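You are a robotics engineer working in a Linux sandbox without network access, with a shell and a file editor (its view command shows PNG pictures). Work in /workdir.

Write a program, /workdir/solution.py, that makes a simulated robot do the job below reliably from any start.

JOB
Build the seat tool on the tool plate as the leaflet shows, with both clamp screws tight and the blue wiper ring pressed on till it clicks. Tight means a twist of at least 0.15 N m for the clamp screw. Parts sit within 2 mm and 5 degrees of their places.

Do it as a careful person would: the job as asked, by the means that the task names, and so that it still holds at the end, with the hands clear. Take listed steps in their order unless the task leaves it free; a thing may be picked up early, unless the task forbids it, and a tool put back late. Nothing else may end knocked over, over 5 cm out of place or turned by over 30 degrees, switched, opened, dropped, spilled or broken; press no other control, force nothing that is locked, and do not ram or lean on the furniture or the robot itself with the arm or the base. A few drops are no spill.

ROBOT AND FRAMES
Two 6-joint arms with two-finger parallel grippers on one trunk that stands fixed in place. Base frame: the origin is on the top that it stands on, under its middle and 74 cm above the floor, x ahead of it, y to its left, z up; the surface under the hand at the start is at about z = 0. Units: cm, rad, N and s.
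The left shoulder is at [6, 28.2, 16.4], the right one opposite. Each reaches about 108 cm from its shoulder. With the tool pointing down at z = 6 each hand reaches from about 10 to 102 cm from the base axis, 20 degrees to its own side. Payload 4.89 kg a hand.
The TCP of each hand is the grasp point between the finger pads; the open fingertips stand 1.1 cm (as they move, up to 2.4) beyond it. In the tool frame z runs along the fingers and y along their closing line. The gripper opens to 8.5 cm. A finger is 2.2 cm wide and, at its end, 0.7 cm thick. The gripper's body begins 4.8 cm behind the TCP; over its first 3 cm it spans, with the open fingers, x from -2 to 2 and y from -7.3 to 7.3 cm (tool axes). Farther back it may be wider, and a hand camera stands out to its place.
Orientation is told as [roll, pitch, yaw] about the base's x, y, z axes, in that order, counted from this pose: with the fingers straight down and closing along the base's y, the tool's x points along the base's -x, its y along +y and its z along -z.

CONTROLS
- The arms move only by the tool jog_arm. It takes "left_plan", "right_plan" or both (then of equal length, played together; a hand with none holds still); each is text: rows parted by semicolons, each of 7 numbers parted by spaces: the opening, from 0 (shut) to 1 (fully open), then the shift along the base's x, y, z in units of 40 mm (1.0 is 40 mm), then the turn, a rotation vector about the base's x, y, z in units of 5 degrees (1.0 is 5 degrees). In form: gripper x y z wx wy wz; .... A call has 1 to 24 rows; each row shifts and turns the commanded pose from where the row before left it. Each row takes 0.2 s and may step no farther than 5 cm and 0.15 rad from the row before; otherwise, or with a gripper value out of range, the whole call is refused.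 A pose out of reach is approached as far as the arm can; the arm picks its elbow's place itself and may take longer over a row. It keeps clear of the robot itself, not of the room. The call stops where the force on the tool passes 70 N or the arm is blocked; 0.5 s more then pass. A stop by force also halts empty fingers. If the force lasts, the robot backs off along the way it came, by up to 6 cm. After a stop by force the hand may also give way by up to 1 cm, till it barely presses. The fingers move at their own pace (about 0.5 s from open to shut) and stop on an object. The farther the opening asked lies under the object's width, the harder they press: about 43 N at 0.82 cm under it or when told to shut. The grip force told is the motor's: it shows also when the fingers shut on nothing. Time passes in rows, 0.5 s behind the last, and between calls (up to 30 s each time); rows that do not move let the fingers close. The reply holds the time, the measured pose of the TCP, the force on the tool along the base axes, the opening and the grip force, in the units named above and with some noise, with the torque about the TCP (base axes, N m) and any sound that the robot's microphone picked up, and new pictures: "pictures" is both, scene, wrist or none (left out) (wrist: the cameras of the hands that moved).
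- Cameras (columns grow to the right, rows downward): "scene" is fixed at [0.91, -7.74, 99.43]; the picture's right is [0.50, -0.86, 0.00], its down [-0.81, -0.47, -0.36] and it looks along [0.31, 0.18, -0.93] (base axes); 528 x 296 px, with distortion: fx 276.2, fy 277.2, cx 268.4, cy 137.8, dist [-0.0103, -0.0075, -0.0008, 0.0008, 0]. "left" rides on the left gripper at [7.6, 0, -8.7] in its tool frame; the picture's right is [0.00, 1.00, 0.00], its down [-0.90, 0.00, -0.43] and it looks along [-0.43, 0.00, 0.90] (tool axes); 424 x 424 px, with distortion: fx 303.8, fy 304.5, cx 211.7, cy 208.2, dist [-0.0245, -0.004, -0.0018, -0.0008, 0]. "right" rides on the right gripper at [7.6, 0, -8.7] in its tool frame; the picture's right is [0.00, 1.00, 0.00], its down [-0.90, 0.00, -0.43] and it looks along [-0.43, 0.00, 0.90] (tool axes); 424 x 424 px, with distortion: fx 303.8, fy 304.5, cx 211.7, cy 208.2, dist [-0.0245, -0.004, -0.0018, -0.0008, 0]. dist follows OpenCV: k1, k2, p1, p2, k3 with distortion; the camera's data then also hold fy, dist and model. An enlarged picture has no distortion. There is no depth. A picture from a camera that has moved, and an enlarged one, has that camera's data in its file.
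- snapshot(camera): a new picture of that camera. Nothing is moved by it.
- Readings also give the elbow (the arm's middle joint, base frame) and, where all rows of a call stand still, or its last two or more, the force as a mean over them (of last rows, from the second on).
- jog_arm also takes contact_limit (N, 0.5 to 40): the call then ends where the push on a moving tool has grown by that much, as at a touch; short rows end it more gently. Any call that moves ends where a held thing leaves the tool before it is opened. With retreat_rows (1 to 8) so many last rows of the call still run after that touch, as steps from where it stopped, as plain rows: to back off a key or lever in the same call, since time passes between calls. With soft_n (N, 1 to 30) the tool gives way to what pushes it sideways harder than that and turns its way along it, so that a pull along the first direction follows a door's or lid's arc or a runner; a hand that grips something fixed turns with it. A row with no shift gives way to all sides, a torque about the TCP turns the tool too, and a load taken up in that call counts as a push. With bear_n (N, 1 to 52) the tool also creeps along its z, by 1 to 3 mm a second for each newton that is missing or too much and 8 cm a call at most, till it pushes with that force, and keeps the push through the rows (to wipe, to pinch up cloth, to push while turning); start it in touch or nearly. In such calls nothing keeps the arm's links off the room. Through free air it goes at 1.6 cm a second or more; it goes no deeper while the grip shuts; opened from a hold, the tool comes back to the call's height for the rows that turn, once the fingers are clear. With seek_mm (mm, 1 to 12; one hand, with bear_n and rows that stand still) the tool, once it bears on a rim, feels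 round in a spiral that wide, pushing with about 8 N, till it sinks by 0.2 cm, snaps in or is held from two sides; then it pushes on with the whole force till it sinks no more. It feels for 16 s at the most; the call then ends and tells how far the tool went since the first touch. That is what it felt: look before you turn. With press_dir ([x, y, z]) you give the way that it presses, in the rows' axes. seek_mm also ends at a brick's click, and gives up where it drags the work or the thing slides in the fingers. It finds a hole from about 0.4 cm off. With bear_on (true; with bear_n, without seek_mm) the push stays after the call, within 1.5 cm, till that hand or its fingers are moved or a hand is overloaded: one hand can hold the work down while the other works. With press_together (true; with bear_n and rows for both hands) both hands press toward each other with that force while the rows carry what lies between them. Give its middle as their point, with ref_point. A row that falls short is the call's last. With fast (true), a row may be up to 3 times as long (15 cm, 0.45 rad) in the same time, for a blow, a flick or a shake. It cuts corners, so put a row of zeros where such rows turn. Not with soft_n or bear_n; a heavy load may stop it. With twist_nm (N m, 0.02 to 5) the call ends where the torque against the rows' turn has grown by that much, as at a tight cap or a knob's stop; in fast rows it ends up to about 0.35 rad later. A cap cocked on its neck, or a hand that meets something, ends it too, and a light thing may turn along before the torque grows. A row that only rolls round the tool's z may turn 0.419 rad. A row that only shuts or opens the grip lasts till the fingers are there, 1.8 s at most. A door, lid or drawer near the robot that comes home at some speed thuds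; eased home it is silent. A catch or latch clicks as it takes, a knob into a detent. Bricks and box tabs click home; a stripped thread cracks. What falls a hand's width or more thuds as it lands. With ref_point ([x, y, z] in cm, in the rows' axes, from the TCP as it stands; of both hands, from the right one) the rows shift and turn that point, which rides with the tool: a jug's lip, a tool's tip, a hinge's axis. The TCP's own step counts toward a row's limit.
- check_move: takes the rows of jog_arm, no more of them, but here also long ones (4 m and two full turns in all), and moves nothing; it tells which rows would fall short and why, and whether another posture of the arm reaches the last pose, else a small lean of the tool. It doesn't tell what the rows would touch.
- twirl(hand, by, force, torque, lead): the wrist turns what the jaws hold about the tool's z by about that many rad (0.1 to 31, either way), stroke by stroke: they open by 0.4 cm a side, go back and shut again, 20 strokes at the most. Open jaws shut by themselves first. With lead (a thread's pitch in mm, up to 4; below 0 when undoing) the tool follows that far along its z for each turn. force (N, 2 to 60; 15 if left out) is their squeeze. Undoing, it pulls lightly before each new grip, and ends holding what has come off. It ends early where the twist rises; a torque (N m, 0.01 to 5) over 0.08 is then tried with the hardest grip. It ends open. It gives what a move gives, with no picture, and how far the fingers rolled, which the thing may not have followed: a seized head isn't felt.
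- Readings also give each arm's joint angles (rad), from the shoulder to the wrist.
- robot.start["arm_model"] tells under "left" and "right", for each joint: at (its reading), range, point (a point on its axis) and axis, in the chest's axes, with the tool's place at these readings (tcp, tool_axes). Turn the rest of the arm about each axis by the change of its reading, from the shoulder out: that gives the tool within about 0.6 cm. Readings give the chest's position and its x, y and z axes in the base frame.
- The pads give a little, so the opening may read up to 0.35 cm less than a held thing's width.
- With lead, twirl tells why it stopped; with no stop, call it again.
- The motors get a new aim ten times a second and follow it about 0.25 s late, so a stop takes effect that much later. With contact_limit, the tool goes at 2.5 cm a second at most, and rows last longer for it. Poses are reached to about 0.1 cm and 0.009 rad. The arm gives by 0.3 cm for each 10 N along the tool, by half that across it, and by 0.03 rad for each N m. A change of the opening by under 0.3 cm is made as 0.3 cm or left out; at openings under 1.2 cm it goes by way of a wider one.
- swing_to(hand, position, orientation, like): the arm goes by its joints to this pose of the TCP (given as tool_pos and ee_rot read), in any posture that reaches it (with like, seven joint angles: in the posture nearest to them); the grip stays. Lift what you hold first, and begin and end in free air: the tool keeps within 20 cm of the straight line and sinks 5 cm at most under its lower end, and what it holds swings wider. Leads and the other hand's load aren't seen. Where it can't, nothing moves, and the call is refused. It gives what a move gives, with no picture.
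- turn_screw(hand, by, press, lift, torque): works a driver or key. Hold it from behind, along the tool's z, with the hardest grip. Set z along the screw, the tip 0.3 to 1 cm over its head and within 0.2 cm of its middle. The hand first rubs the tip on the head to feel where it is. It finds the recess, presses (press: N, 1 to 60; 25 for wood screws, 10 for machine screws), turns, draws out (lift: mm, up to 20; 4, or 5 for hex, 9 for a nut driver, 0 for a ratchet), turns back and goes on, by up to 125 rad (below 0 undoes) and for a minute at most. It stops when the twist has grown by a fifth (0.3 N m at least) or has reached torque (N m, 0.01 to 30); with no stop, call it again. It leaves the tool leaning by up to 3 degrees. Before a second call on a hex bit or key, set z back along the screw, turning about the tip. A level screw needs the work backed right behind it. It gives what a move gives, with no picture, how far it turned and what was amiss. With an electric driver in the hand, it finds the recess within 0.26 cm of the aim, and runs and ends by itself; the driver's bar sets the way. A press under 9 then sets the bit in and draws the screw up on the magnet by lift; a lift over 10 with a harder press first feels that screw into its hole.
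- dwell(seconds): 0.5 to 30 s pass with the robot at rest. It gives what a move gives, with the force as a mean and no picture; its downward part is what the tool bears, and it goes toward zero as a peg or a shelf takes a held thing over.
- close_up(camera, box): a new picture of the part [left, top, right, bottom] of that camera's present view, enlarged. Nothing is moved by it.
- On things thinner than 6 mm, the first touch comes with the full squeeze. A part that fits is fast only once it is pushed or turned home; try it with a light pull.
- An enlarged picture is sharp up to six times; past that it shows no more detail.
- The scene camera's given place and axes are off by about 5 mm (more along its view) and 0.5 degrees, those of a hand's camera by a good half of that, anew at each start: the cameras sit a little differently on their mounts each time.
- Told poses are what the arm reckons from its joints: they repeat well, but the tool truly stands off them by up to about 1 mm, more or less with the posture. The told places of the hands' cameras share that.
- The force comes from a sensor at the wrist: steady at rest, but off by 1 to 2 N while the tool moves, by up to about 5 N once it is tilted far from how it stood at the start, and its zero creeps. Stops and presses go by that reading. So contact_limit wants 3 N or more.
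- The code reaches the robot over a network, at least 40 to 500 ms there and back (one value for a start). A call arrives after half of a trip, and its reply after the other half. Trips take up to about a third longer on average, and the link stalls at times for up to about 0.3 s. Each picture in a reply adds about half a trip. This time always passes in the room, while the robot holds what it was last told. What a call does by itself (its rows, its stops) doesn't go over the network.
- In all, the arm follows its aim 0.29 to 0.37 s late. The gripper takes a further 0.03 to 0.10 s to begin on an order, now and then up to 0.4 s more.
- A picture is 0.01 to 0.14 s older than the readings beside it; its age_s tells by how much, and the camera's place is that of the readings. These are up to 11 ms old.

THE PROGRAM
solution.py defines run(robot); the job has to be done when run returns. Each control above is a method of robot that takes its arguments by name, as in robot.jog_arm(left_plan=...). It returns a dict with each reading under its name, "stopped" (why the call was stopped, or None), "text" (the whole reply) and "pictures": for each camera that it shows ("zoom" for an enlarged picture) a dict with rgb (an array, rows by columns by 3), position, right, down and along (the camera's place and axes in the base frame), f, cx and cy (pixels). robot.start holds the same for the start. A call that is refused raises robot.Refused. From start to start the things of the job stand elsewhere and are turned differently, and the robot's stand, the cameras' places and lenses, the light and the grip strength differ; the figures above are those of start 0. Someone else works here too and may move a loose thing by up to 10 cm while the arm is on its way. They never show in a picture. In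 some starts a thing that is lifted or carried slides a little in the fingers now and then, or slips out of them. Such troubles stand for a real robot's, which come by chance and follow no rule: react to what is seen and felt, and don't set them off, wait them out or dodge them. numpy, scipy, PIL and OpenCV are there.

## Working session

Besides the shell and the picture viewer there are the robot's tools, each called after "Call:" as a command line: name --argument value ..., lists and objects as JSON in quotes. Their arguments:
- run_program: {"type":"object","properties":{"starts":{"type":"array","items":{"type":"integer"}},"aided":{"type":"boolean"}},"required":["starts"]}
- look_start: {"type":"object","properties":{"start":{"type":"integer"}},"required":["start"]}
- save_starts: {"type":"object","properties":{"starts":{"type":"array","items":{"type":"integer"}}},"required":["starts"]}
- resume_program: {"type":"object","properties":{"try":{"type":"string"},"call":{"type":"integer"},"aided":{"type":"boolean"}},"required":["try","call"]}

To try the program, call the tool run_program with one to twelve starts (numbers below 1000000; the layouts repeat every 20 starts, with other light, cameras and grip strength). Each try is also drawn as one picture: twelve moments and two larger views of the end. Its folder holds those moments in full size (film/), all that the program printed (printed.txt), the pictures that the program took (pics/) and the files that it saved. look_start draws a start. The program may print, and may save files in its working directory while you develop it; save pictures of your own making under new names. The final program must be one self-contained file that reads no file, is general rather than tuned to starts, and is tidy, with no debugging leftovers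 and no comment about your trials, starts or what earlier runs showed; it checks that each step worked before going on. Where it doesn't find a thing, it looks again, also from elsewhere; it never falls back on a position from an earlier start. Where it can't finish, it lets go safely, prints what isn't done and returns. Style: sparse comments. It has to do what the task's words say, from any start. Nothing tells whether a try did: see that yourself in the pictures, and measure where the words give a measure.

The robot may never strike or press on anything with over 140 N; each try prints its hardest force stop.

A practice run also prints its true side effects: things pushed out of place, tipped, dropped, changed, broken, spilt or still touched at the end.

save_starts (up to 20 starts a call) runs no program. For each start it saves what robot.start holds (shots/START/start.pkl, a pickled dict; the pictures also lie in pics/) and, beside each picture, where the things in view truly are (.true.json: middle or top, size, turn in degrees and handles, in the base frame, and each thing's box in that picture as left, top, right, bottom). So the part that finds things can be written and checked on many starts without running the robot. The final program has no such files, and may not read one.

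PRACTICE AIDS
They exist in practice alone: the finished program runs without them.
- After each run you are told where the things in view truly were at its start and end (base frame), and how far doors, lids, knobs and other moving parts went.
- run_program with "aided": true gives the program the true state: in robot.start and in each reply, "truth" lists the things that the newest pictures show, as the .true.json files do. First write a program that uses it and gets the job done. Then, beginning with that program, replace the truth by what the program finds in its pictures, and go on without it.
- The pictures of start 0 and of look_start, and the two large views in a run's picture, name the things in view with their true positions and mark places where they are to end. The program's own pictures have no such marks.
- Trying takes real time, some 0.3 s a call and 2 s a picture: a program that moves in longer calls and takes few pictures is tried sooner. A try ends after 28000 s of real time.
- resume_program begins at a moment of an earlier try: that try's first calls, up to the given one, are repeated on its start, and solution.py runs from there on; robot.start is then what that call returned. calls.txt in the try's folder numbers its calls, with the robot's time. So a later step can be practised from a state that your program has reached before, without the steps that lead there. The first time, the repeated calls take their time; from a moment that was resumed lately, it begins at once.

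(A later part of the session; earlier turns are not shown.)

Call:
run_program --starts '[112,113,114,115,116,117,118,119,120,121,122,123]'

```text
start 112: the program ran to its end; ended at 832 s after 634 calls; force stops 0; side effects: none; picture: runs/055_start112/film.png
truly, at the start (base frame, cm): tool plate middle [27.8, -6.1, 1.4], turned 77.0 degrees; bronze guide bush middle [33.5, 11.5, 3.0], turned -86.0 degrees; oval clamp middle [25.9, 18.9, 1.8], turned -86.0 degrees; seat mandrel middle [34.1, -22.3, 4.4], turned -90.0 degrees; pilot pin middle [34.1, -30.3, 3.6], turned -90.0 degrees; brass setting ring middle [27.3, -30.2, 1.6], turned -90.0 degrees; clamp screw middle [28.7, 11.1, 2.0], turned -86.0 degrees; clamp screw middle [25.2, 10.8, 2.0], turned -86.0 degrees; blue wiper ring middle [27.3, -22.2, 1.0], turned -90.0 degrees; seat tool leaflet middle [54.2, -3.1, 13.3], turned -80.0 degrees; yellow hex key middle [33.2, 21.1, 6.2], turned -86.0 degrees; bush tray middle [29.5, 16.4, 2.4], turned -86.0 degrees
truly, at the end (base frame, cm): tool plate middle [27.8, -6.2, 1.4], turned 77.0 degrees; bronze guide bush middle [27.8, -6.2, 3.3], turned -74.0 degrees; oval clamp middle [27.9, -6.2, 3.8], turned -105.0 degrees; seat mandrel middle [27.9, -6.2, 4.5], turned -85.0 degrees; pilot pin middle [27.9, -6.2, 9.5], turned -84.0 degrees; brass setting ring middle [27.9, -6.2, 8.0], turned -97.0 degrees; clamp screw middle [26.9, -10.0, 3.6], turned -150.0 degrees; blue wiper ring middle [27.8, -6.2, 5.7], turned -141.0 degrees; seat tool leaflet middle [54.2, -3.1, 13.3], turned -80.0 degrees; mandrel tray middle [30.7, -26.2, 1.0], turned -90.0 degrees; yellow hex key middle [33.2, 21.1, 6.2], turned -86.0 degrees; bush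 tray middle [29.5, 16.4, 2.4], turned -86.0 degrees
The seat tool is built.

start 113: the program ran to its end; ended at 956 s after 716 calls; force stops 0; side effects: none; picture: runs/055_start113/film.png
truly, at the start (base frame, cm): tool plate middle [31.2, -4.0, 1.4], turned 164.0 degrees; bronze guide bush middle [33.4, 14.8, 3.0], turned -104.0 degrees; oval clamp middle [28.5, 24.3, 1.8], turned -104.0 degrees; seat mandrel middle [33.4, -19.0, 4.4], turned -90.0 degrees; pilot pin middle [33.4, -27.0, 3.6], turned -90.0 degrees; brass setting ring middle [26.6, -27.0, 1.6], turned -90.0 degrees; blue wiper ring middle [26.6, -19.0, 1.0], turned -90.0 degrees; seat tool leaflet middle [58.8, 6.8, 13.3], turned -99.0 degrees; yellow hex key middle [36.0, 24.1, 6.2], turned -104.0 degrees; mandrel tray middle [30.0, -23.0, 1.0], turned -90.0 degrees; bush tray middle [31.1, 20.7, 2.4], turned -104.0 degrees
truly, at the end (base frame, cm): tool plate middle [31.4, -4.1, 1.4], turned 164.0 degrees; oval clamp middle [31.4, -4.1, 3.8], turned -17.0 degrees; seat mandrel middle [31.4, -4.1, 4.5], turned -88.0 degrees; pilot pin middle [31.4, -4.1, 9.5], turned -88.0 degrees; brass setting ring middle [31.4, -4.1, 8.0], turned -88.0 degrees; clamp screw middle [35.1, -5.1, 3.6], turned -84.0 degrees; clamp screw middle [27.6, -3.0, 3.6], turned 105.0 degrees; blue wiper ring middle [31.4, -4.1, 5.7], turned -118.0 degrees; mandrel tray middle [30.0, -23.0, 1.0], turned -90.0 degrees; yellow hex key middle [36.0, 24.1, 6.2], turned -104.0 degrees; seat tool leaflet middle [58.8, 6.8, 13.3], turned -99.0 degrees; bush tray middle [31.1, 20.7, 2.4], turned -104.0 degrees
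The seat tool is built.

start 114: the program ran to its end; ended at 974 s after 683 calls; force stops 0; side effects: none; picture: runs/055_start114/film.png
truly, at the start (base frame, cm): tool plate middle [33.9, -10.5, 1.4], turned 177.0 degrees; bronze guide bush middle [33.6, 5.8, 3.0], turned -90.0 degrees; oval clamp middle [26.6, 13.8, 1.8], turned -90.0 degrees; seat mandrel middle [33.4, -26.4, 4.4], turned -80.0 degrees; brass setting ring middle [28.0, -35.5, 1.6], turned -80.0 degrees; blue wiper ring middle [26.7, -27.6, 1.0], turned -80.0 degrees; seat tool leaflet middle [56.7, -4.1, 13.3], turned -92.0 degrees; yellow hex key middle [34.0, 15.4, 6.2], turned -90.0 degrees; mandrel tray middle [30.7, -31.0, 1.0], turned -80.0 degrees; bush tray middle [30.0, 11.0, 2.4], turned -90.0 degrees
truly, at the end (base frame, cm): tool plate middle [33.8, -10.4, 1.4], turned 179.0 degrees; oval clamp middle [33.8, -10.5, 3.8], turned 177.0 degrees; seat mandrel middle [33.8, -10.4, 4.5], turned -118.0 degrees; pilot pin middle [33.8, -10.5, 9.5], turned -82.0 degrees; brass setting ring middle [33.8, -10.4, 8.0], turned -86.0 degrees; clamp screw middle [37.7, -10.5, 3.6], turned -121.0 degrees; clamp screw middle [29.9, -10.3, 3.6], turned 131.0 degrees; blue wiper ring middle [33.8, -10.5, 5.7], turned -99.0 degrees; seat tool leaflet middle [56.7, -4.1, 13.3], turned -92.0 degrees; yellow hex key middle [34.0, 15.4, 6.2], turned -90.0 degrees; mandrel tray middle [30.7, -30.9, 1.0], turned -80.0 degrees; bush tray middle [30.0, 11.0, 2.4], turned -90.0 degrees
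The seat tool is built.

start 115: the program ran to its end; ended at 1048 s after 621 calls; force stops 0; side effects: none; picture: runs/055_start115/film.png
truly, at the start (base frame, cm): tool plate middle [23.7, 0.7, 1.4], turned 148.0 degrees; bronze guide bush middle [23.6, 15.8, 3.0], turned -90.0 degrees; oval clamp middle [16.6, 23.8, 1.8], turned -90.0 degrees; seat mandrel middle [23.0, -18.0, 4.4], turned -92.0 degrees; pilot pin middle [22.6, -26.0, 3.6], turned -92.0 degrees; brass setting ring middle [15.8, -25.7, 1.6], turned -92.0 degrees; blue wiper ring middle [16.2, -17.7, 1.0], turned -92.0 degrees; seat tool leaflet middle [49.2, -0.5, 13.3], turned -95.0 degrees; yellow hex key middle [24.0, 25.4, 6.2], turned -90.0 degrees; bush tray middle [20.0, 21.0, 2.4], turned -90.0 degrees
truly, at the end (base frame, cm): tool plate middle [23.7, 0.7, 1.4], turned 148.0 degrees; oval clamp middle [23.8, 0.6, 3.8], turned -33.0 degrees; seat mandrel middle [23.8, 0.7, 4.5], turned -102.0 degrees; pilot pin middle [23.8, 0.7, 9.5], turned -95.0 degrees; brass setting ring middle [23.7, 0.7, 8.0], turned -103.0 degrees; clamp screw middle [27.0, -1.4, 3.6], turned 25.0 degrees; clamp screw middle [20.4, 2.7, 3.6], turned -86.0 degrees; blue wiper ring middle [23.8, 0.7, 5.7], turned -110.0 degrees; yellow hex key middle [24.0, 25.4, 6.2], turned -90.0 degrees; seat tool leaflet middle [49.2, -0.5, 13.3], turned -95.0 degrees; bush tray middle [20.0, 21.0, 2.4], turned -90.0 degrees; mandrel tray middle [19.4, -21.8, 1.0], turned -92.0 degrees
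The seat tool is built.

start 116: the program ran to its end; ended at 864 s after 626 calls; force stops 0; side effects: none; picture: runs/055_start116/film.png
truly, at the start (base frame, cm): tool plate middle [27.6, 4.5, 1.4], turned -49.0 degrees; bronze guide bush middle [28.2, 23.2, 3.0], turned -109.0 degrees; oval clamp middle [24.2, 33.0, 1.8], turned -109.0 degrees; seat mandrel middle [29.0, -12.6, 4.4], turned -93.0 degrees; pilot pin middle [28.5, -20.6, 3.6], turned -93.0 degrees; brass setting ring middle [21.8, -20.2, 1.6], turned -93.0 degrees; blue wiper ring middle [22.2, -12.2, 1.0], turned -93.0 degrees; yellow hex key middle [31.7, 32.1, 6.2], turned -109.0 degrees; seat tool leaflet middle [51.5, 10.3, 13.3], turned -86.0 degrees; bush tray middle [26.5, 29.2, 2.4], turned -109.0 degrees
truly, at the end (base frame, cm): tool plate middle [27.6, 4.5, 1.4], turned -49.0 degrees; oval clamp middle [27.6, 4.5, 3.8], turned -51.0 degrees; seat mandrel middle [27.6, 4.5, 4.5], turned -97.0 degrees; pilot pin middle [27.6, 4.4, 9.5], turned -91.0 degrees; brass setting ring middle [27.6, 4.5, 8.0], turned -80.0 degrees; clamp screw middle [30.2, 1.5, 3.6], turned -145.0 degrees; clamp screw middle [25.1, 7.4, 3.6], turned -123.0 degrees; blue wiper ring middle [27.6, 4.5, 5.7], turned -138.0 degrees; seat tool leaflet middle [51.5, 10.3, 13.3], turned -86.0 degrees; mandrel tray middle [25.4, -16.4, 1.0], turned -93.0 degrees; yellow hex key middle [31.7, 32.1, 6.2], turned -109.0 degrees; bush tray middle [26.5, 29.2, 2.4], turned -109.0 degrees
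The seat tool is built.

start 117: the program ran to its end; ended at 1443 s after 1040 calls; force stops 0; side effects: none; picture: runs/055_start117/film.png
truly, at the start (base frame, cm): tool plate middle [31.4, -4.1, 1.4], turned -169.0 degrees; bronze guide bush middle [32.5, 14.9, 3.0], turned -110.0 degrees; oval clamp middle [28.7, 24.8, 1.8], turned -110.0 degrees; seat mandrel middle [34.3, -18.3, 4.4], turned -90.0 degrees; pilot pin middle [34.3, -26.3, 3.6], turned -90.0 degrees; brass setting ring middle [27.5, -26.3, 1.6], turned -90.0 degrees; blue wiper ring middle [27.5, -18.3, 1.0], turned -90.0 degrees; seat tool leaflet middle [56.9, 1.9, 13.3], turned -103.0 degrees; yellow hex key middle [36.2, 23.8, 6.2], turned -110.0 degrees; mandrel tray middle [30.9, -22.3, 1.0], turned -90.0 degrees; bush tray middle [30.9, 21.0, 2.4], turned -110.0 degrees
truly, at the end (base frame, cm): tool plate middle [31.5, -4.1, 1.4], turned -168.0 degrees; oval clamp middle [31.5, -4.1, 3.8], turned -169.0 degrees; seat mandrel middle [31.5, -4.1, 4.5], turned -95.0 degrees; pilot pin middle [31.5, -4.1, 9.5], turned -96.0 degrees; brass setting ring middle [31.5, -4.1, 8.0], turned -94.0 degrees; clamp screw middle [35.3, -3.3, 3.6], turned 60.0 degrees; clamp screw middle [27.7, -4.9, 3.6], turned 124.0 degrees; blue wiper ring middle [31.5, -4.1, 5.7], turned 151.0 degrees; mandrel tray middle [30.9, -22.3, 1.0], turned -90.0 degrees; seat tool leaflet middle [56.9, 1.9, 13.3], turned -103.0 degrees; yellow hex key middle [36.2, 23.8, 6.2], turned -110.0 degrees; bush tray middle [30.9, 21.0, 2.4], turned -110.0 degrees
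The seat tool is built.

start 118: the program ran to its end; ended at 1001 s after 638 calls; force stops 0; side effects: none; picture: runs/055_start118/film.png
truly, at the start (base frame, cm): tool plate middle [29.3, 6.8, 1.4], turned 32.0 degrees; bronze guide bush middle [28.6, 25.8, 3.0], turned -90.0 degrees; oval clamp middle [21.6, 33.8, 1.8], turned -90.0 degrees; seat mandrel middle [28.5, -9.1, 4.4], turned -91.0 degrees; pilot pin middle [28.4, -17.1, 3.6], turned -91.0 degrees; brass setting ring middle [21.6, -17.0, 1.6], turned -91.0 degrees; blue wiper ring middle [21.7, -9.0, 1.0], turned -91.0 degrees; seat tool leaflet middle [54.0, 1.7, 13.3], turned -82.0 degrees; yellow hex key middle [29.0, 35.4, 6.2], turned -90.0 degrees; mandrel tray middle [25.0, -13.0, 1.0], turned -91.0 degrees; bush tray middle [25.0, 31.0, 2.4], turned -90.0 degrees
truly, at the end (base frame, cm): tool plate middle [29.5, 6.7, 1.4], turned 32.0 degrees; oval clamp middle [29.6, 6.7, 3.8], turned -148.0 degrees; seat mandrel middle [29.6, 6.7, 4.5], turned -97.0 degrees; pilot pin middle [29.6, 6.7, 9.5], turned -98.0 degrees; brass setting ring middle [29.6, 6.6, 8.0], turned -97.0 degrees; clamp screw middle [32.8, 8.8, 3.6], turned 106.0 degrees; clamp screw middle [26.3, 4.6, 3.6], turned -165.0 degrees; blue wiper ring middle [29.6, 6.7, 5.7], turned -173.0 degrees; seat tool leaflet middle [54.0, 1.7, 13.3], turned -82.0 degrees; mandrel tray middle [25.1, -13.0, 1.0], turned -91.0 degrees; yellow hex key middle [29.0, 35.4, 6.2], turned -90.0 degrees; bush tray middle [25.0, 31.0, 2.4], turned -90.0 degrees
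The seat tool is built.

start 119: the program ran to its end; ended at 960 s after 634 calls; force stops 0; side effects: none; picture: runs/055_start119/film.png
truly, at the start (base frame, cm): tool plate middle [31.9, 10.6, 1.4], turned -18.0 degrees; bronze guide bush middle [33.6, 25.8, 3.0], turned -90.0 degrees; oval clamp middle [26.6, 33.8, 1.8], turned -90.0 degrees; seat mandrel middle [33.8, -7.7, 4.4], turned -100.0 degrees; pilot pin middle [32.4, -15.6, 3.6], turned -100.0 degrees; brass setting ring middle [25.7, -14.4, 1.6], turned -100.0 degrees; blue wiper ring middle [27.1, -6.5, 1.0], turned -100.0 degrees; yellow hex key middle [34.0, 35.4, 6.2], turned -90.0 degrees; seat tool leaflet middle [59.0, 12.1, 13.3], turned -96.0 degrees; bush tray middle [30.0, 31.0, 2.4], turned -90.0 degrees; mandrel tray middle [29.8, -11.1, 1.0], turned -100.0 degrees
truly, at the end (base frame, cm): tool plate middle [32.0, 10.6, 1.4], turned -18.0 degrees; oval clamp middle [32.0, 10.6, 3.8], turned -20.0 degrees; seat mandrel middle [32.1, 10.6, 4.5], turned -101.0 degrees; pilot pin middle [32.1, 10.7, 9.5], turned -101.0 degrees; brass setting ring middle [32.1, 10.7, 8.0], turned -100.0 degrees; clamp screw middle [35.7, 9.4, 3.6], turned 27.0 degrees; clamp screw middle [28.3, 11.8, 3.6], turned -93.0 degrees; blue wiper ring middle [32.0, 10.6, 5.7], turned -136.0 degrees; yellow hex key middle [34.0, 35.4, 6.2], turned -90.0 degrees; seat tool leaflet middle [59.0, 12.1, 13.3], turned -96.0 degrees; mandrel tray middle [29.8, -11.0, 1.0], turned -100.0 degrees; bush tray middle [30.0, 31.0, 2.4], turned -90.0 degrees
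The seat tool is built.

start 120: the program ran to its end; ended at 932 s after 651 calls; force stops 0; side effects: none; picture: runs/055_start120/film.png
truly, at the start (base frame, cm): tool plate middle [21.0, 3.4, 1.4], turned 64.0 degrees; bronze guide bush middle [28.1, 20.6, 3.0], turned -89.0 degrees; oval clamp middle [21.0, 28.5, 1.8], turned -89.0 degrees; seat mandrel middle [28.7, -14.3, 4.4], turned -95.0 degrees; pilot pin middle [28.1, -22.3, 3.6], turned -95.0 degrees; brass setting ring middle [21.3, -21.7, 1.6], turned -95.0 degrees; blue wiper ring middle [22.0, -13.7, 1.0], turned -95.0 degrees; seat tool leaflet middle [49.6, -5.7, 13.3], turned -95.0 degrees; yellow hex key middle [28.3, 30.2, 6.2], turned -89.0 degrees; mandrel tray middle [25.0, -18.0, 1.0], turned -95.0 degrees; bush tray middle [24.4, 25.8, 2.4], turned -89.0 degrees
truly, at the end (base frame, cm): tool plate middle [21.0, 3.4, 1.4], turned 64.0 degrees; oval clamp middle [21.0, 3.4, 3.8], turned -118.0 degrees; seat mandrel middle [21.0, 3.4, 4.5], turned -97.0 degrees; pilot pin middle [21.0, 3.4, 9.5], turned -91.0 degrees; brass setting ring middle [21.0, 3.5, 8.0], turned -70.0 degrees; clamp screw middle [22.7, 6.9, 3.6], turned -77.0 degrees; clamp screw middle [19.3, -0.1, 3.6], turned -178.0 degrees; blue wiper ring middle [21.0, 3.4, 5.7], turned -135.0 degrees; mandrel tray middle [25.0, -18.0, 1.0], turned -95.0 degrees; seat tool leaflet middle [49.6, -5.7, 13.3], turned -95.0 degrees; bush tray middle [24.4, 25.8, 2.4], turned -89.0 degrees
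The seat tool is built.

start 121: the program ran to its end; ended at 937 s after 675 calls; force stops 0; side effects: none; picture: runs/055_start121/film.png
truly, at the start (base frame, cm): tool plate middle [17.5, 8.2, 1.4], turned 169.0 degrees; bronze guide bush middle [28.3, 22.9, 3.0], turned -87.0 degrees; oval clamp middle [20.9, 30.4, 1.8], turned -87.0 degrees; seat mandrel middle [27.8, -10.5, 4.4], turned -78.0 degrees; pilot pin middle [29.5, -18.3, 3.6], turned -78.0 degrees; brass setting ring middle [22.9, -19.7, 1.6], turned -78.0 degrees; clamp screw middle [23.5, 22.6, 2.0], turned -87.0 degrees; clamp screw middle [19.9, 22.4, 2.0], turned -87.0 degrees; blue wiper ring middle [21.2, -11.9, 1.0], turned -78.0 degrees; seat tool leaflet middle [51.8, -5.8, 13.3], turned -78.0 degrees; yellow hex key middle [28.1, 32.5, 6.2], turned -87.0 degrees
truly, at the end (base frame, cm): tool plate middle [17.5, 8.2, 1.4], turned 169.0 degrees; bronze guide bush middle [17.5, 8.2, 3.3], turned -52.0 degrees; oval clamp middle [17.5, 8.2, 3.8], turned -13.0 degrees; seat mandrel middle [17.5, 8.2, 4.5], turned -83.0 degrees; pilot pin middle [17.5, 8.2, 9.5], turned -83.0 degrees; brass setting ring middle [17.5, 8.2, 8.0], turned -82.0 degrees; clamp screw middle [21.3, 7.4, 3.6], turned 18.0 degrees; clamp screw middle [13.7, 8.9, 3.6], turned -57.0 degrees; blue wiper ring middle [17.5, 8.2, 5.7], turned -111.0 degrees; yellow hex key middle [28.1, 32.5, 6.2], turned -87.0 degrees; bush tray middle [24.4, 27.8, 2.4], turned -87.0 degrees; mandrel tray middle [25.4, -15.1, 1.0], turned -78.0 degrees; seat tool leaflet middle [51.8, -5.8, 13.3], turned -78.0 degrees
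The seat tool is built.

start 122: the program ran to its end; ended at 993 s after 646 calls; force stops 0; side effects: none; picture: runs/055_start122/film.png
truly, at the start (base frame, cm): tool plate middle [29.6, -3.7, 1.4], turned -10.0 degrees; bronze guide bush middle [33.5, 10.9, 3.0], turned -88.0 degrees; oval clamp middle [26.3, 18.7, 1.8], turned -88.0 degrees; seat mandrel middle [33.3, -21.9, 4.4], turned -90.0 degrees; pilot pin middle [33.2, -29.9, 3.6], turned -90.0 degrees; brass setting ring middle [26.4, -29.9, 1.6], turned -90.0 degrees; blue wiper ring middle [26.5, -21.9, 1.0], turned -90.0 degrees; seat tool leaflet middle [58.6, -4.1, 13.3], turned -78.0 degrees; yellow hex key middle [33.6, 20.5, 6.2], turned -88.0 degrees; mandrel tray middle [29.9, -25.9, 1.0], turned -90.0 degrees; bush tray middle [29.8, 16.0, 2.4], turned -88.0 degrees
truly, at the end (base frame, cm): tool plate middle [29.9, -3.8, 1.4], turned -10.0 degrees; oval clamp middle [29.9, -3.9, 3.8], turned -11.0 degrees; seat mandrel middle [29.9, -3.8, 4.5], turned -94.0 degrees; pilot pin middle [29.9, -3.8, 9.5], turned -95.0 degrees; brass setting ring middle [29.9, -3.8, 8.0], turned -94.0 degrees; clamp screw middle [33.7, -4.5, 3.6], turned -160.0 degrees; clamp screw middle [26.0, -3.2, 3.6], turned -80.0 degrees; blue wiper ring middle [29.9, -3.8, 5.7], turned -118.0 degrees; yellow hex key middle [33.6, 20.5, 6.2], turned -88.0 degrees; mandrel tray middle [29.9, -25.9, 1.0], turned -90.0 degrees; bush tray middle [29.8, 16.0, 2.4], turned -88.0 degrees; seat tool leaflet middle [58.6, -4.1, 13.3], turned -78.0 degrees
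The seat tool is built.

start 123: the program ran to its end; ended at 902 s after 644 calls; force stops 0; side effects: none; picture: runs/055_start123/film.png
truly, at the start (base frame, cm): tool plate middle [22.2, 3.0, 1.4], turned -31.0 degrees; bronze guide bush middle [28.3, 25.4, 3.0], turned -88.0 degrees; oval clamp middle [21.0, 33.1, 1.8], turned -88.0 degrees; seat mandrel middle [28.3, -13.3, 4.4], turned -82.0 degrees; brass setting ring middle [22.7, -22.2, 1.6], turned -82.0 degrees; blue wiper ring middle [21.6, -14.2, 1.0], turned -82.0 degrees; seat tool leaflet middle [51.6, 15.5, 13.3], turned -92.0 degrees; yellow hex key middle [28.4, 35.0, 6.2], turned -88.0 degrees; bush tray middle [24.5, 30.4, 2.4], turned -88.0 degrees; mandrel tray middle [25.5, -17.8, 1.0], turned -82.0 degrees
truly, at the end (base frame, cm): tool plate middle [22.3, 3.2, 1.4], turned -32.0 degrees; oval clamp middle [22.3, 3.1, 3.8], turned -34.0 degrees; seat mandrel middle [22.3, 3.1, 4.5], turned -85.0 degrees; pilot pin middle [22.3, 3.2, 9.5], turned -85.0 degrees; brass setting ring middle [22.4, 3.2, 8.0], turned -85.0 degrees; clamp screw middle [25.6, 1.1, 3.6], turned 4.0 degrees; clamp screw middle [19.0, 5.2, 3.6], turned -78.0 degrees; blue wiper ring middle [22.3, 3.1, 5.7], turned -118.0 degrees; mandrel tray middle [25.5, -17.8, 1.0], turned -82.0 degrees; seat tool leaflet middle [51.6, 15.5, 13.3], turned -92.0 degrees; yellow hex key middle [28.4, 35.0, 6.2], turned -88.0 degrees; bush tray middle [24.5, 30.5, 2.4], turned -88.0 degrees
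The seat tool is built.
```

```bash
cd /workdir; ls runs/055_start117 runs/055_start117/film | head -40; head -3 runs/055_start117/calls.txt | cut -c1-300; grep -n twist_nm runs/055_start117/calls.txt | cut -c1-40 | awk '{printf "%s | ", $0} END{print ""}' | cut -c1-3000; cat runs/055_start117/printed.txt
```

```text
runs/055_start117:
calls.txt
film
film.png
pics
printed.txt
solution.py

runs/055_start117/film:
00_0s.png
01_51s.png
02_87s.png
03_143s.png
04_227s.png
05_358s.png
06_493s.png
07_675s.png
08_835s.png
09_1028s.png
10_1202s.png
11_1443s.png
1 1.8 s jog_arm
2 3.4 s jog_arm
3 4.6 s jog_arm

The seat tool is built.
```

View /workdir/runs/055_start117/film.png

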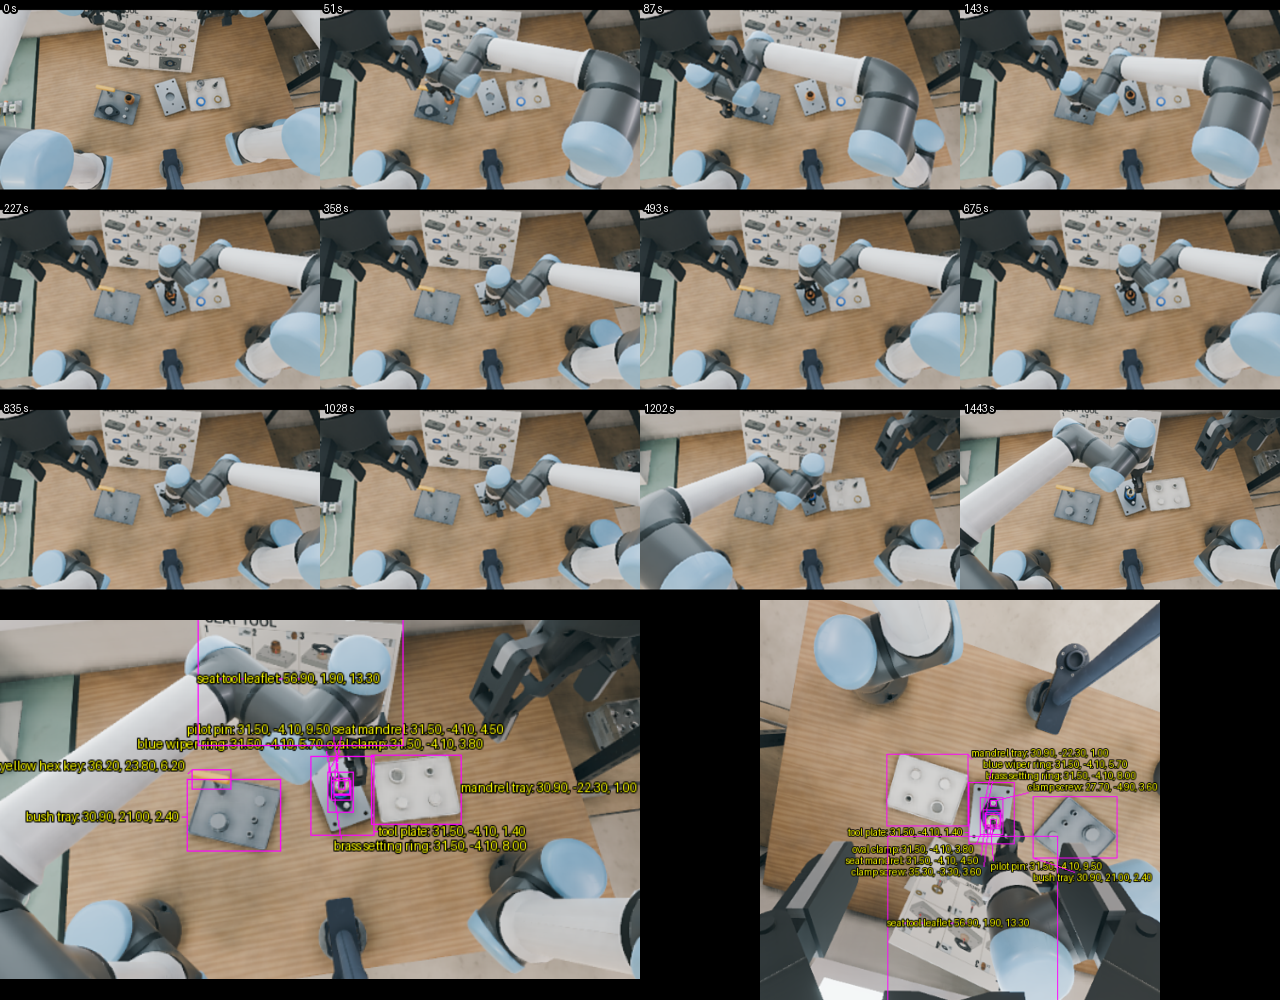

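```bash
cd /workdir; python - <<'E'
for s in (117,112,113):
    rows=[l.split() for l in open(f'runs/055_start{s}/calls.txt')]
    out=[];n=0
    for r in rows:
        if r[3]=='jog_arm': n+=1
        else:
            if n: out.append(f'j{n}')
            n=0
            out.append({'check_move':'C','close_up':'Z'}.get(r[3],r[3])+f'[{r[0]}@{float(r[1]):.0f}]')
    print(s,' '.join(o for o in out)[:6000]); print()
E
```

```text
117 j10 C[11@18] j1 Z[13@20] C[14@23] j1 Z[16@25] C[17@26] j1 Z[19@28] C[20@29] j1 Z[22@30] C[23@31] j1 Z[25@34] j1 C[27@36] j1 Z[29@40] C[30@46] j1 Z[32@48] C[33@49] j2 Z[36@54] j8 C[45@66] C[46@67] j1 Z[48@69] Z[49@69] C[50@70] j2 Z[53@73] j4 C[58@81] j1 Z[60@82] j1 C[62@84] j1 Z[64@87] C[65@88] j2 Z[68@94] j6 C[75@103] C[76@104] j2 Z[79@110] Z[80@110] C[81@111] j2 Z[84@114] j4 C[89@122] j1 Z[91@123] j1 C[93@124] j1 Z[95@128] C[96@128] j2 Z[99@134] j6 C[106@144] C[107@144] j1 Z[109@148] Z[110@149] C[111@150] j2 Z[114@153] j4 C[119@160] j1 Z[121@161] j1 C[123@163] j1 Z[125@166] C[126@166] j2 Z[129@172] j7 C[137@182] C[138@182] j2 Z[141@188] Z[142@189] C[143@189] j2 Z[146@193] j5 C[152@201] j1 Z[154@203] C[155@203] j2 Z[158@208] Z[159@208] Z[160@208] C[161@209] j26 C[188@277] j24 C[213@343] j2 Z[216@350] Z[217@350] Z[218@351] C[219@351] j13 C[233@373] j1 Z[235@375] Z[236@376] Z[237@376] C[238@376] j23 C[262@420] j13 C[276@437] j53 C[330@502] j40 C[371@551] j55 C[427@618] j31 C[459@656] j29 C[489@707] j22 C[512@742] j31 C[544@810] j19 C[564@847] j39 C[604@896] j43 C[648@948] j40 C[689@998] j88 C[778@1106] j1 Z[780@1109] Z[781@1109] Z[782@1110] j9 C[792@1128] j1 Z[794@1131] C[795@1134] j1 Z[797@1136] C[798@1136] j1 Z[800@1139] C[801@1140] j1 Z[803@1141] C[804@1142] j1 Z[806@1145] j1 C[808@1147] j1 Z[810@1150] C[811@1154] j1 Z[813@1156] C[814@1157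] j2 Z[817@1164] j9 C[827@1179] C[828@1179] j1 Z[830@1183] Z[831@1183] C[832@1184] j2 Z[835@1186] j13 C[849@1204] j1 Z[851@1205] C[852@1205] j2 Z[855@1210] Z[856@1211] C[857@1211] j2 Z[860@1216] Z[861@1217] j1 C[863@1220] j2 Z[866@1223] C[867@1223] j2 Z[870@1228] Z[871@1229] C[872@1230] j2 Z[875@1234] Z[876@1235] j1 C[878@1237] j1 Z[880@1240] Z[881@1240] Z[882@1240] Z[883@1242] Z[884@1244] Z[885@1244] C[886@1246] j1 Z[888@1249] C[889@1251] j1 Z[891@1255] C[892@1257] j3 Z[896@1267] j4 C[901@1276] C[902@1276] j2 Z[905@1281] Z[906@1282] C[907@1282] j2 Z[910@1285] j16 C[927@1305] j1 Z[929@1306] C[930@1306] j8 C[939@1321] j1 Z[941@1323] j1 C[943@1324] j1 Z[945@1326] C[946@1327] j2 Z[949@1330] j8 C[958@1342] C[959@1342] j1 Z[961@1344] Z[962@1345] C[963@1346] j1 Z[965@1348] j7 C[973@1361] j1 Z[975@1363] j1 C[977@1364] j1 Z[979@1367] C[980@1368] j2 Z[983@1371] j6 C[990@1381] C[991@1381] j1 Z[993@1384] Z[994@1384] C[995@1385] j1 Z[997@1386] j8 C[1006@1399] j1 Z[1008@1401] j1 C[1010@1403] j1 Z[1012@1406] C[1013@1406] j2 Z[1016@1412] j8 C[1025@1423] C[1026@1423] j1 Z[1028@1426] Z[1029@1427] C[1030@1428] j1 Z[1032@1429] j4 C[1037@1438] j1 Z[1039@1440]

112 j10 C[11@18] j1 Z[13@21] C[14@23] j1 Z[16@25] C[17@26] j1 Z[19@28] C[20@29] j1 Z[22@30] C[23@31] j1 Z[25@34] j1 C[27@36] j1 Z[29@40] C[30@44] j1 Z[32@46] C[33@47] j2 Z[36@52] j3 C[40@58] C[41@58] j1 Z[43@60] Z[44@60] C[45@61] j2 Z[48@63] j4 C[53@71] j1 Z[55@72] j1 C[57@74] j1 Z[59@77] C[60@78] j2 Z[63@83] j3 C[67@88] C[68@88] j1 Z[70@91] Z[71@92] C[72@92] j2 Z[75@95] j8 C[84@107] j1 Z[86@108] j1 C[88@109] j1 Z[90@112] C[91@112] j2 Z[94@118] j8 C[103@129] C[104@129] j1 Z[106@131] Z[107@132] C[108@133] j2 Z[111@136] j8 C[120@147] j1 Z[122@148] j1 C[124@149] j1 Z[126@152] C[127@152] j2 Z[130@157] j3 C[134@162] C[135@162] j2 Z[138@166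] Z[139@167] C[140@167] j2 Z[143@171] j4 C[148@178] j1 Z[150@179] C[151@179] j2 Z[154@183] Z[155@184] Z[156@184] C[157@184] j32 C[190@258] j23 C[214@324] j1 Z[216@327] Z[217@327] Z[218@328] C[219@328] j19 C[239@363] j9 C[249@380] j54 C[304@442] j33 C[338@480] j60 C[399@548] j50 C[450@606] j1 Z[452@609] Z[453@609] Z[454@610] j9 C[464@627] j1 Z[466@630] C[467@632] j1 Z[469@635] C[470@635] j1 Z[472@638] C[473@638] j1 Z[475@640] C[476@640] j1 Z[478@644] j1 C[480@645] j1 Z[482@649] C[483@652] j1 Z[485@654] C[486@655] j2 Z[489@662] j5 C[495@672] C[496@672] j1 Z[498@675] Z[499@675] C[500@676] j2 Z[503@679] j16 C[520@698] j1 Z[522@699] C[523@699] j9 C[533@714] j1 Z[535@715] j1 C[537@717] j1 Z[539@719] C[540@720] j2 Z[543@723] j3 C[547@729] C[548@729] j1 Z[550@731] Z[551@732] C[552@732] j1 Z[554@734] j8 C[563@748] j1 Z[565@750] j1 C[567@751] j1 Z[569@754] C[570@754] j2 Z[573@758] j8 C[582@770] C[583@770] j1 Z[585@772] Z[586@773] C[587@774] j1 Z[589@775] j6 C[596@785] j1 Z[598@787] j1 C[600@788] j1 Z[602@791] C[603@792] j2 Z[606@797] j8 C[615@808] C[616@808] j1 Z[618@811] Z[619@812] C[620@813] j1 Z[622@814] j8 C[631@828] j1 Z[633@829]

113 j10 C[11@17] j1 Z[13@20] C[14@23] j1 Z[16@25] C[17@25] j1 Z[19@28] C[20@28] j1 Z[22@30] C[23@31] j1 Z[25@34] j1 C[27@36] j1 Z[29@39] C[30@45] j1 Z[32@48] C[33@48] j2 Z[36@53] j3 C[40@60] C[41@60] j1 Z[43@62] Z[44@63] C[45@63] j2 Z[48@66] j5 C[54@75] j1 Z[56@76] j1 C[58@78] j1 Z[60@81] C[61@81] j2 Z[64@87] j3 C[68@93] C[69@93] j2 Z[72@98] Z[73@98] C[74@98] j2 Z[77@101] j8 C[86@113] j1 Z[88@115] j1 C[90@116] j1 Z[92@119] C[93@120] j2 Z[96@126] j3 C[100@131] C[101@131] j2 Z[104@135] Z[105@136] C[106@136] j2 Z[109@140] j8 C[118@151] j1 Z[120@152] j1 C[122@153] j1 Z[124@156] C[125@157] j2 Z[128@162] j8 C[137@172] C[138@172] j1 Z[140@176] Z[141@176] C[142@177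] j2 Z[145@183] j4 C[150@189] j2 Z[153@194] C[154@195] j1 Z[156@196] Z[157@197] C[158@197] j2 Z[161@202] Z[162@203] j1 C[164@206] j2 Z[167@209] C[168@209] j2 Z[171@214] Z[172@215] C[173@215] j2 Z[176@220] Z[177@221] j1 C[179@222] j1 Z[181@225] Z[182@225] Z[183@226] Z[184@228] Z[185@228] Z[186@230] C[187@231] j1 Z[189@234] C[190@235] j1 Z[192@236] C[193@238] j1 Z[195@242] C[196@243] j3 Z[200@253] j8 C[209@263] C[210@263] j3 Z[214@273] Z[215@273] C[216@274] j2 Z[219@280] j10 C[230@301] j2 Z[233@307] C[234@307] j2 Z[237@311] Z[238@311] Z[239@311] C[240@312] j25 C[266@375] j28 C[295@441] j1 Z[297@446] Z[298@446] Z[299@447] C[300@447] j26 C[327@495] j15 C[343@525] j35 C[379@564] j64 C[444@636] j37 C[482@678] j44 C[527@727] j1 Z[529@730] Z[530@731] Z[531@731] j9 C[541@748] j1 Z[543@751] C[544@754] j1 Z[546@756] C[547@757] j1 Z[549@760] C[550@760] j1 Z[552@762] C[553@762] j1 Z[555@765] j1 C[557@767] j1 Z[559@770] C[560@774] j1 Z[562@776] C[563@777] j2 Z[566@784] j11 C[578@798] C[579@799] j1 Z[581@801] Z[582@802] C[583@802] j2 Z[586@805] j12 C[599@820] j1 Z[601@821] C[602@822] j12 C[615@839] j1 Z[617@841] j1 C[619@842] j1 Z[621@844] C[622@845] j2 Z[625@848] j5 C[631@856] C[632@856] j1 Z[634@858] Z[635@859] C[636@860] j1 Z[638@861] j7 C[646@875] j1 Z[648@876] j1 C[650@878] j1 Z[652@881] C[653@881] j2 Z[656@885] j6 C[663@894] C[664@894] j1 Z[666@897] Z[667@898] C[668@898] j1 Z[670@900] j8 C[679@912] j1 Z[681@913] j1 C[683@914] j1 Z[685@917] C[686@918] j2 Z[689@923] j8 C[698@934] C[699@934] j1 Z[701@937] Z[702@937] C[703@938] j1 Z[705@940] j7 C[713@952] j1 Z[715@954]
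```

```bash
cd /workdir; cat dev/debug.py; ls dev; cat dev/f6.py | head -120
```

```text
# ================= practice only
import sys, time, pickle, os, functools
_N=[0]; _VERB=[1]; _T={}; _SPY=[None]; _OV=[1]
def fmt(p): return '[%.2f %.2f %.2f y%.1f t%.1f]'%(*p.p,math.degrees(p.yaw),math.degrees(p.tilt))
def _f(x):
    if isinstance(x,Pose): return fmt(x)
    if isinstance(x,float): return '%.2f'%x
    if isinstance(x,np.ndarray): return str(np.round(x,2))
    if isinstance(x,Thing): return x.name
    if isinstance(x,Arm): return x.side
    if isinstance(x,(tuple,list)): return '('+' '.join(_f(y) for y in x)+')'
    return str(x)
_LOG=open('log.txt','w')
def say(*a):
    print(*[_f(x) for x in a],file=_LOG,flush=True)
    if str(a[0]).startswith(('  !!','END','>>')): print(*[_f(x) for x in a],flush=True)
_SEEN={}; _W=[]
def note_truth(n,truth):
    for t in truth:
        c=np.array(t['centre']); old=_SEEN.setdefault(t['name'],[])
        yw=t['yaw'] if any(k in t['name'] for k in('key','tray','plate','leaf')) else 0
        if not any(np.linalg.norm(c-o)<.35 and abs(t.get('tilt',0)-ot)<6 and abs(yw-oy)<1.5 for o,ot,oy in old[-2 if 'screw' in t['name'] else -1:]):
            say('        T#%d'%n,t['name'],c,'turn',t.get('yaw'),'tilt',t.get('tilt')); old.append((c,t.get('tilt',0),yw))
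def extra(r): return ' | '.join(l for l in r['text'].split('\n') if not l.startswith(('left_','right_','chest','time:','head pan')) and 'joints allow' not in l)
def show(view,shape,pose,tag):
    if not _OV[0]: return
    I=(255*(view.rgb/255.)**0.8).astype(np.uint8); I[view.free==0]=I[view.free==0]*.7
    if pose is not None:
        for u in view.outline(shape,pose)[1]:
            if abs(u).max()<2000: cv2.circle(I,tuple(int(v) for v in np.round(u*16)),10,(255,0,255),-1,cv2.LINE_AA,4)
    cv2.putText(I,'%d %s'%(_N[0],tag),(4,14),0,.45,(0,255,0))
    os.makedirs('ov',exist_ok=True); cv2.imwrite('ov/%03d.png'%_N[0],I[...,::-1]); _N[0]+=1
class Spy:
    def __init__(s,r): s._r=r; s.start=r.start; s.Refused=r.Refused; s.n=0; s.t=0; s.truth=[]; _SPY[0]=s
    def __getattr__(s,name):
        def f(**k):
            r=getattr(s._r,name)(**k); s.n+=1; s.t=r.get('time',s.t)
            if r.get('truth'): s.truth=r['truth']; note_truth(s.n,s.truth)
            if _CTX[-1]=='wring' and name=='jog_arm':
                _W.append('%.2f/%.2f'%(r['right_moment'][2],r['right_finger_gap'])+('/%g'%min((np.linalg.norm(np.array(t['centre'])[:2]-r['right_tool_pos'][:2]),t['yaw']) for t in s.truth if 'screw' in t['name'])[1] if s.truth else ''))
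                if r['right_finger_gap']>1.5 and len(_W)>2: say('      W',r['right_grasp_force'],' '.join(_W)); _W.clear()
            if name not in('close_up','snapshot','check_move'):
                h='left' if 'left_plan' in k or k.get('hand')=='left' else 'right'
                opt={a:b for a,b in k.items() if not a.endswith('_plan') and a!='hand'}
                e=extra(r)
                if _VERB[0] and (e or r['stopped'] or (opt and _VERB[0]>1)) or 'heard' in e:
                    print('      #%d t%.0f'%(s.n,r['time']),*['%s=%s'%o for o in opt.items()],r[h+'_tool_pos'],'F',r[h+'_wrist_force'],'Mz',r[h+'_moment'][2],'gap',r[h+'_finger_gap'],r[h+'_grasp_force'],(e or r['stopped'] or '').replace('the force on the tool changed by as much as was asked','touch').split('; the commanded')[0][:300],'THUD' if 'thud' in e else '',file=_LOG,flush=True)
            return r
        return f
def truth_near(shape,pose):
    c=pose([0,0,shape.height/2]); best=None
    for t in _SPY[0].truth:
        d=np.array(t['centre'])-c
        if abs(t['size'][2]-shape.height)<.25 and (best is None or np.linalg.norm(d)<np.linalg.norm(best[0])): best=d,t
    return '' if best is None else 'true-est %s tilt %s'%(np.round(best[0],2),best[1]['tilt'])
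_CTX=['']; _bf=fits
def fits(views,shape,guesses,spread,*more):
    r=_bf(views,shape,guesses,spread,*more); view=views[-1]
    if not r: return r
    m,p=r[0]
    if _CTX[-1]=='hunt' and m<.3 or _CTX[-1]=='confirm' and len(guesses)==1: return r
    say('    ov%d %s'%(_N[0],_CTX[-1]),'m',m,p,truth_near(shape,p)); show(view,shape,p,'%s %.2f'%(_CTX[-1],m)); return r
_cal=calibrate
def calibrate(s):
    r=_cal(s); say('    mount',r[0].p,rotvec(r[0].R)*1000,r[1],r[2]); return r
def _wrap(name,loud):
    g=getattr(Job,name)
    def f(self,*a,**k):
        _CTX.append(name)
        if loud: say('#%d t%.0f'%(_SPY[0].n,_SPY[0].t),name,*a); _keep(self)
        try: r=g(self,*a,**k)
        except Trouble as e:
            if not getattr(e,'told',0): e.told=1; say('  !! #%d'%_SPY[0].n,name,e)
            raise
        finally: _CTX.pop()
        if name=='check_grip': say('    grip',self.arm.grip,np.degrees(self.arm.grip.axis[:2]),self.arm.gap)
        if name in('measure_screws','wring','seated','confirm','seat_yaw'): say('   ',name,'->',r)
        if name=='confirm' and r: say('    found',a[0].pose,truth_near(a[0].shape,a[0].pose))
        if name=='choose_grasp': say('    grasp',Pose(R=r))
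        return r
    setattr(Job,name,f)
def _keep(job):
    os.makedirs('st',exist_ok=True)
    P=lambda p: None if p is None else (p.p,p.R); ix=lambda t: None if t is None else job.things.index(t)
    pickle.dump(dict(start=job.left.robot.start,things=[(P(t.place),ix(t.base),t.known) for t in job.things],steps=len(job.steps),arm=job.arm and job.arm.side,
        arms=[(P(a.mount),a.opening,ix(a.load),P(a.grip)) for a in(job.left,job.right)]),open('st/%d.pkl'%_SPY[0].n,'wb'))
def resumed(robot,run,call):
    import glob
    st=pickle.load(open(glob.glob(f'/workdir/runs/{run}*/st/{call}.pkl')[0],'rb')); s=Spy(robot); s.start=st['start']; job=Job(s)
    P=lambda p: None if p is None else Pose(*p); T=lambda i: None if i is None else job.things[i]
    for t,(p,b,k) in zip(job.things,st['things']): t.place,t.base,t.known=P(p),T(b),k
    s.n=call; r=s.dwell(seconds=.5); job.steps=job.steps[-st['steps']:]; job.arm=st['arm'] and getattr(job,st['arm'])
    for a,(m,o,l,g) in zip((job.left,job.right),st['arms']): a.mount,a.opening,a.load,a.grip,a.reply=P(m),o,T(l),P(g),r
    return job
for _n in dir(Job):
    if _n in 'take_over install tighten take insert lay_wiper press_wiper turn_screw wring set_down hunt'.split(): _wrap(_n,1)
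    elif _n in 'search learn_mount find check_plate check_grip seated measure_screws choose_grasp offer let_go reach_screw confirm seat_yaw'.split(): _wrap(_n,0)
_run=run
def run(robot):
    _run(Spy(robot)); say('END #%d t%.0f cpu %.0f'%(_SPY[0].n,_SPY[0].t,time.process_time()))
base.py
cal006.pkl
cs006.pkl
debug.py
dims.py
e1.py
e10.py
e11.py
e12.py
e2.py
e3.py
e3lib.py
e4.py
e5.py
e6.py
e7.py
e8.py
e9.py
f1.py
f2.py
f3.py
f4.py
f5.py
f6.py
final_a.py
job.py
job_v1.py
job_v2.py
job_v3.py
job_v4.py
job_v5.py
meas.py
mk.sh
motion.py
motion_v2.py
motion_v3.py
off.py
ov.py
prof.py
s1.py
s2.py
sheet.py
solution_final_a.py
stats.py
t1.py
t2.py
t3.py
vision.py
vision_v2.py
vision_v3.py
vt.py
def probe(job,screw,sign,most,step=.04,strokes=3):
    spy=_SPY[0]; arm=job.arm
    point,back,span=job.reach_screw(screw,SHORT_STROKE)
    def yaw(): return true('screw',point)['yaw']
    back=back if sign<0 else back-span; y0=yaw()
    for stroke in range(strokes):
        arm.jog(rolling(back)+[(point - arm.pose.p, np.zeros(3))]+STILL)
        z=arm.reading('moment')[2]; arm.fingers(0); out=[]; gaps=[arm.gap]; ms=[]; done=False
        for k in range(int(1.25/step)):
            arm.jog(rolling(sign*step)+STILL); m=-sign*(arm.reading('moment')[2]-z); gaps.append(arm.gap); ms.append(m)
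            if arm.gap<1.26: out.append('%.2f/%.2f/%g'%(m,arm.gap,yaw()))
            done=gaps[-1]>min(gaps)+.1 and max(ms)>.15 or abs(math.degrees(wrap(math.radians(yaw()-y0))))>most
            if done: break
        arm.fingers(1.65); back=-sign*step*(k+1); c=([t for t in spy.truth if 'oval' in t['name']] or [spy.truth[0]])[0]
        print(screw.name[:6],'tighten' if sign<0 else 'undo',' '.join(out),'| clamp',c['yaw'],c['tilt'],c['foot_top_z'])
        if done: break
    arm.rise(10)
def trace(job,screw,strokes=12,step=.1,sign=-1,most=1e9):
    """fingers; prints flips of the true foot height and the twist against the summed true angle"""
    arm=job.arm; point,back,span=job.reach_screw(screw,SHORT_STROKE); t=true('screw',point); y,foot,total=t['yaw'],t['foot_top_z'][0],0; out=['start %g foot %g'%(y,foot)]
    back=back if sign<0 else back-span
    for stroke in range(strokes):
        arm.jog(rolling(back)+[(point - arm.pose.p, np.zeros(3))]+STILL); z=arm.reading('moment')[2]; arm.fingers(0); t0=total; ms=[]
        for k in range(int(1.25/step)):
            arm.jog(rolling(sign*step)+STILL); m=-sign*(arm.reading('moment')[2]-z); t=true('screw',point); d=math.degrees(wrap(math.radians(t['yaw']-y))); total+=d; y=t['yaw']
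            if t['foot_top_z'][0]!=foot: foot=t['foot_top_z'][0]; out.append('<FOOT %g at %.0f>'%(foot,total))
            if abs(d)>.5 and m>.06: out.append('%.0f:%.2f'%(total,m))
            if abs(total)>most: break
        arm.fingers(1.65); back=-sign*step*(k+1); point[2]-=LEAD*math.radians(t0-total)
        if abs(total-t0)<3 or abs(total)>most: break
    c=[t for t in _SPY[0].truth if 'oval' in t['name']]
    print(screw.name[:6],' '.join(out),'END %.0f yaw %g'%(total,y),[(t['yaw'],t['tilt'],t['foot_top_z']) for t in c]); arm.rise(10)
```

```bash
cd /workdir; python - <<'E'
import re
for s in range(112,124):
    rows=[l.split() for l in open(f'runs/055_start{s}/calls.txt')]
    seq=''.join({'jog_arm':'j','check_move':'C','close_up':'Z'}[r[3]] for r in rows)
    hunts=[m.start()+1 for m in re.finditer('ZZZZ+',seq)]
    long=[len(m.group()) for m in re.finditer('j{25,}',seq)]
    print(s,'calls',len(seq),'pics',seq.count('Z'),'hunts at',hunts,'long',long)
E
ls runs/055_start113/pics | sed -n 1,400p | grep png | tr '\n' ' ' | cut -c1-1500
```

```text
112 calls 634 pics 70 hunts at [] long [32, 54, 33, 60, 50]
113 calls 716 pics 93 hunts at [181] long [25, 28, 26, 35, 64, 37, 44]
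114 calls 683 pics 79 hunts at [583] long [26, 32, 65, 55, 40, 39]
115 calls 621 pics 73 hunts at [] long [32, 34, 43, 32, 36]
116 calls 626 pics 70 hunts at [] long [32, 36, 45, 43, 53]
117 calls 1040 pics 95 hunts at [880] long [26, 53, 40, 55, 31, 29, 31, 39, 43, 40, 88]
118 calls 638 pics 70 hunts at [] long [28, 35, 54, 47, 50, 38]
119 calls 634 pics 70 hunts at [] long [30, 30, 49, 53, 46, 46]
120 calls 651 pics 70 hunts at [] long [27, 26, 47, 51, 50, 49]
121 calls 675 pics 72 hunts at [] long [29, 53, 51, 60, 57]
122 calls 646 pics 70 hunts at [] long [32, 32, 35, 41, 43, 52]
123 calls 644 pics 70 hunts at [] long [32, 26, 60, 48, 43, 43]
000_left.png 000_right.png 000_scene.png 016_zoom.png 019_zoom.png 023_zoom.png 026_zoom.png 030_zoom.png 035_zoom.png 039_zoom.png 044_zoom.png 052_zoom.png 053_zoom.png 058_zoom.png 067_zoom.png 072_zoom.png 077_zoom.png 087_zoom.png 088_zoom.png 092_zoom.png 105_zoom.png 110_zoom.png 115_zoom.png 124_zoom.png 125_zoom.png 129_zoom.png 142_zoom.png 146_zoom.png 151_zoom.png 165_zoom.png 166_zoom.png 170_zoom.png 179_zoom.png 182_zoom.png 184_zoom.png 188_zoom.png 189_zoom.png 195_zoom.png 199_zoom.png 200_zoom.png 205_zoom.png 206_zoom.png 210_zoom.png 211_zoom.png 212_zoom.png 213_zoom.png 214_zoom.png 215_zoom.png 219_zoom.png 222_zoom.png 225_zoom.png 231_zoom.png 247_zoom.png 248_zoom.png 252_zoom.png 268_zoom.png 272_zoom.png 273_zoom.png 274_zoom.png 339_zoom.png 340_zoom.png 341_zoom.png 580_zoom.png 581_zoom.png 582_zoom.png 595_zoom.png 598_zoom.png 601_zoom.png 604_zoom.png 607_zoom.png 611_zoom.png 614_zoom.png 619_zoom.png 634_zoom.png 635_zoom.png 639_zoom.png 654_zoom.png 671_zoom.png 675_zoom.png 679_zoom.png 688_zoom.png 689_zoom.png 692_zoom.png 703_zoom.png 707_zoom.png 711_zoom.png 721_zoom.png 722_zoom.png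 725_zoom.png 736_zoom.png 741_zoom.png 745_zoom.png 757_zoom.png 758_zoom.png 761_zoom.png 771_zoom.png 
```

```bash
cd /workdir; python - <<'E'
import cv2,glob,numpy as np
def sheet(s,lo,hi,name):
    rows=[l.split() for l in open(f'runs/055_start{s}/calls.txt')]
    zs=[int(r[0]) for r in rows if r[3]=='close_up']
    fs=sorted(glob.glob(f'runs/055_start{s}/pics/*_zoom.png'),key=lambda f:int(f.split('/')[-1].split('_')[0]))
    assert len(zs)==len(fs),(len(zs),len(fs))
    ims=[]
    for z,f in zip(zs,fs):
        if lo<=z<=hi:
            I=cv2.resize(cv2.imread(f),(256,256),interpolation=cv2.INTER_AREA); I=(255*(I/255.)**.8).astype(np.uint8)
            cv2.putText(I,f'{s} #{z}',(4,14),0,.5,(0,255,0)); ims.append(I)
    while len(ims)%6: ims.append(np.zeros_like(ims[0]))
    cv2.imwrite(name,np.vstack([np.hstack(ims[i:i+6]) for i in range(0,len(ims),6)]))
sheet(113,132,234,'/tmp/a113.png'); sheet(117,815,942,'/tmp/a117.png'); sheet(114,560,650,'/tmp/a114.png')
E
```

```text
(no output)
```

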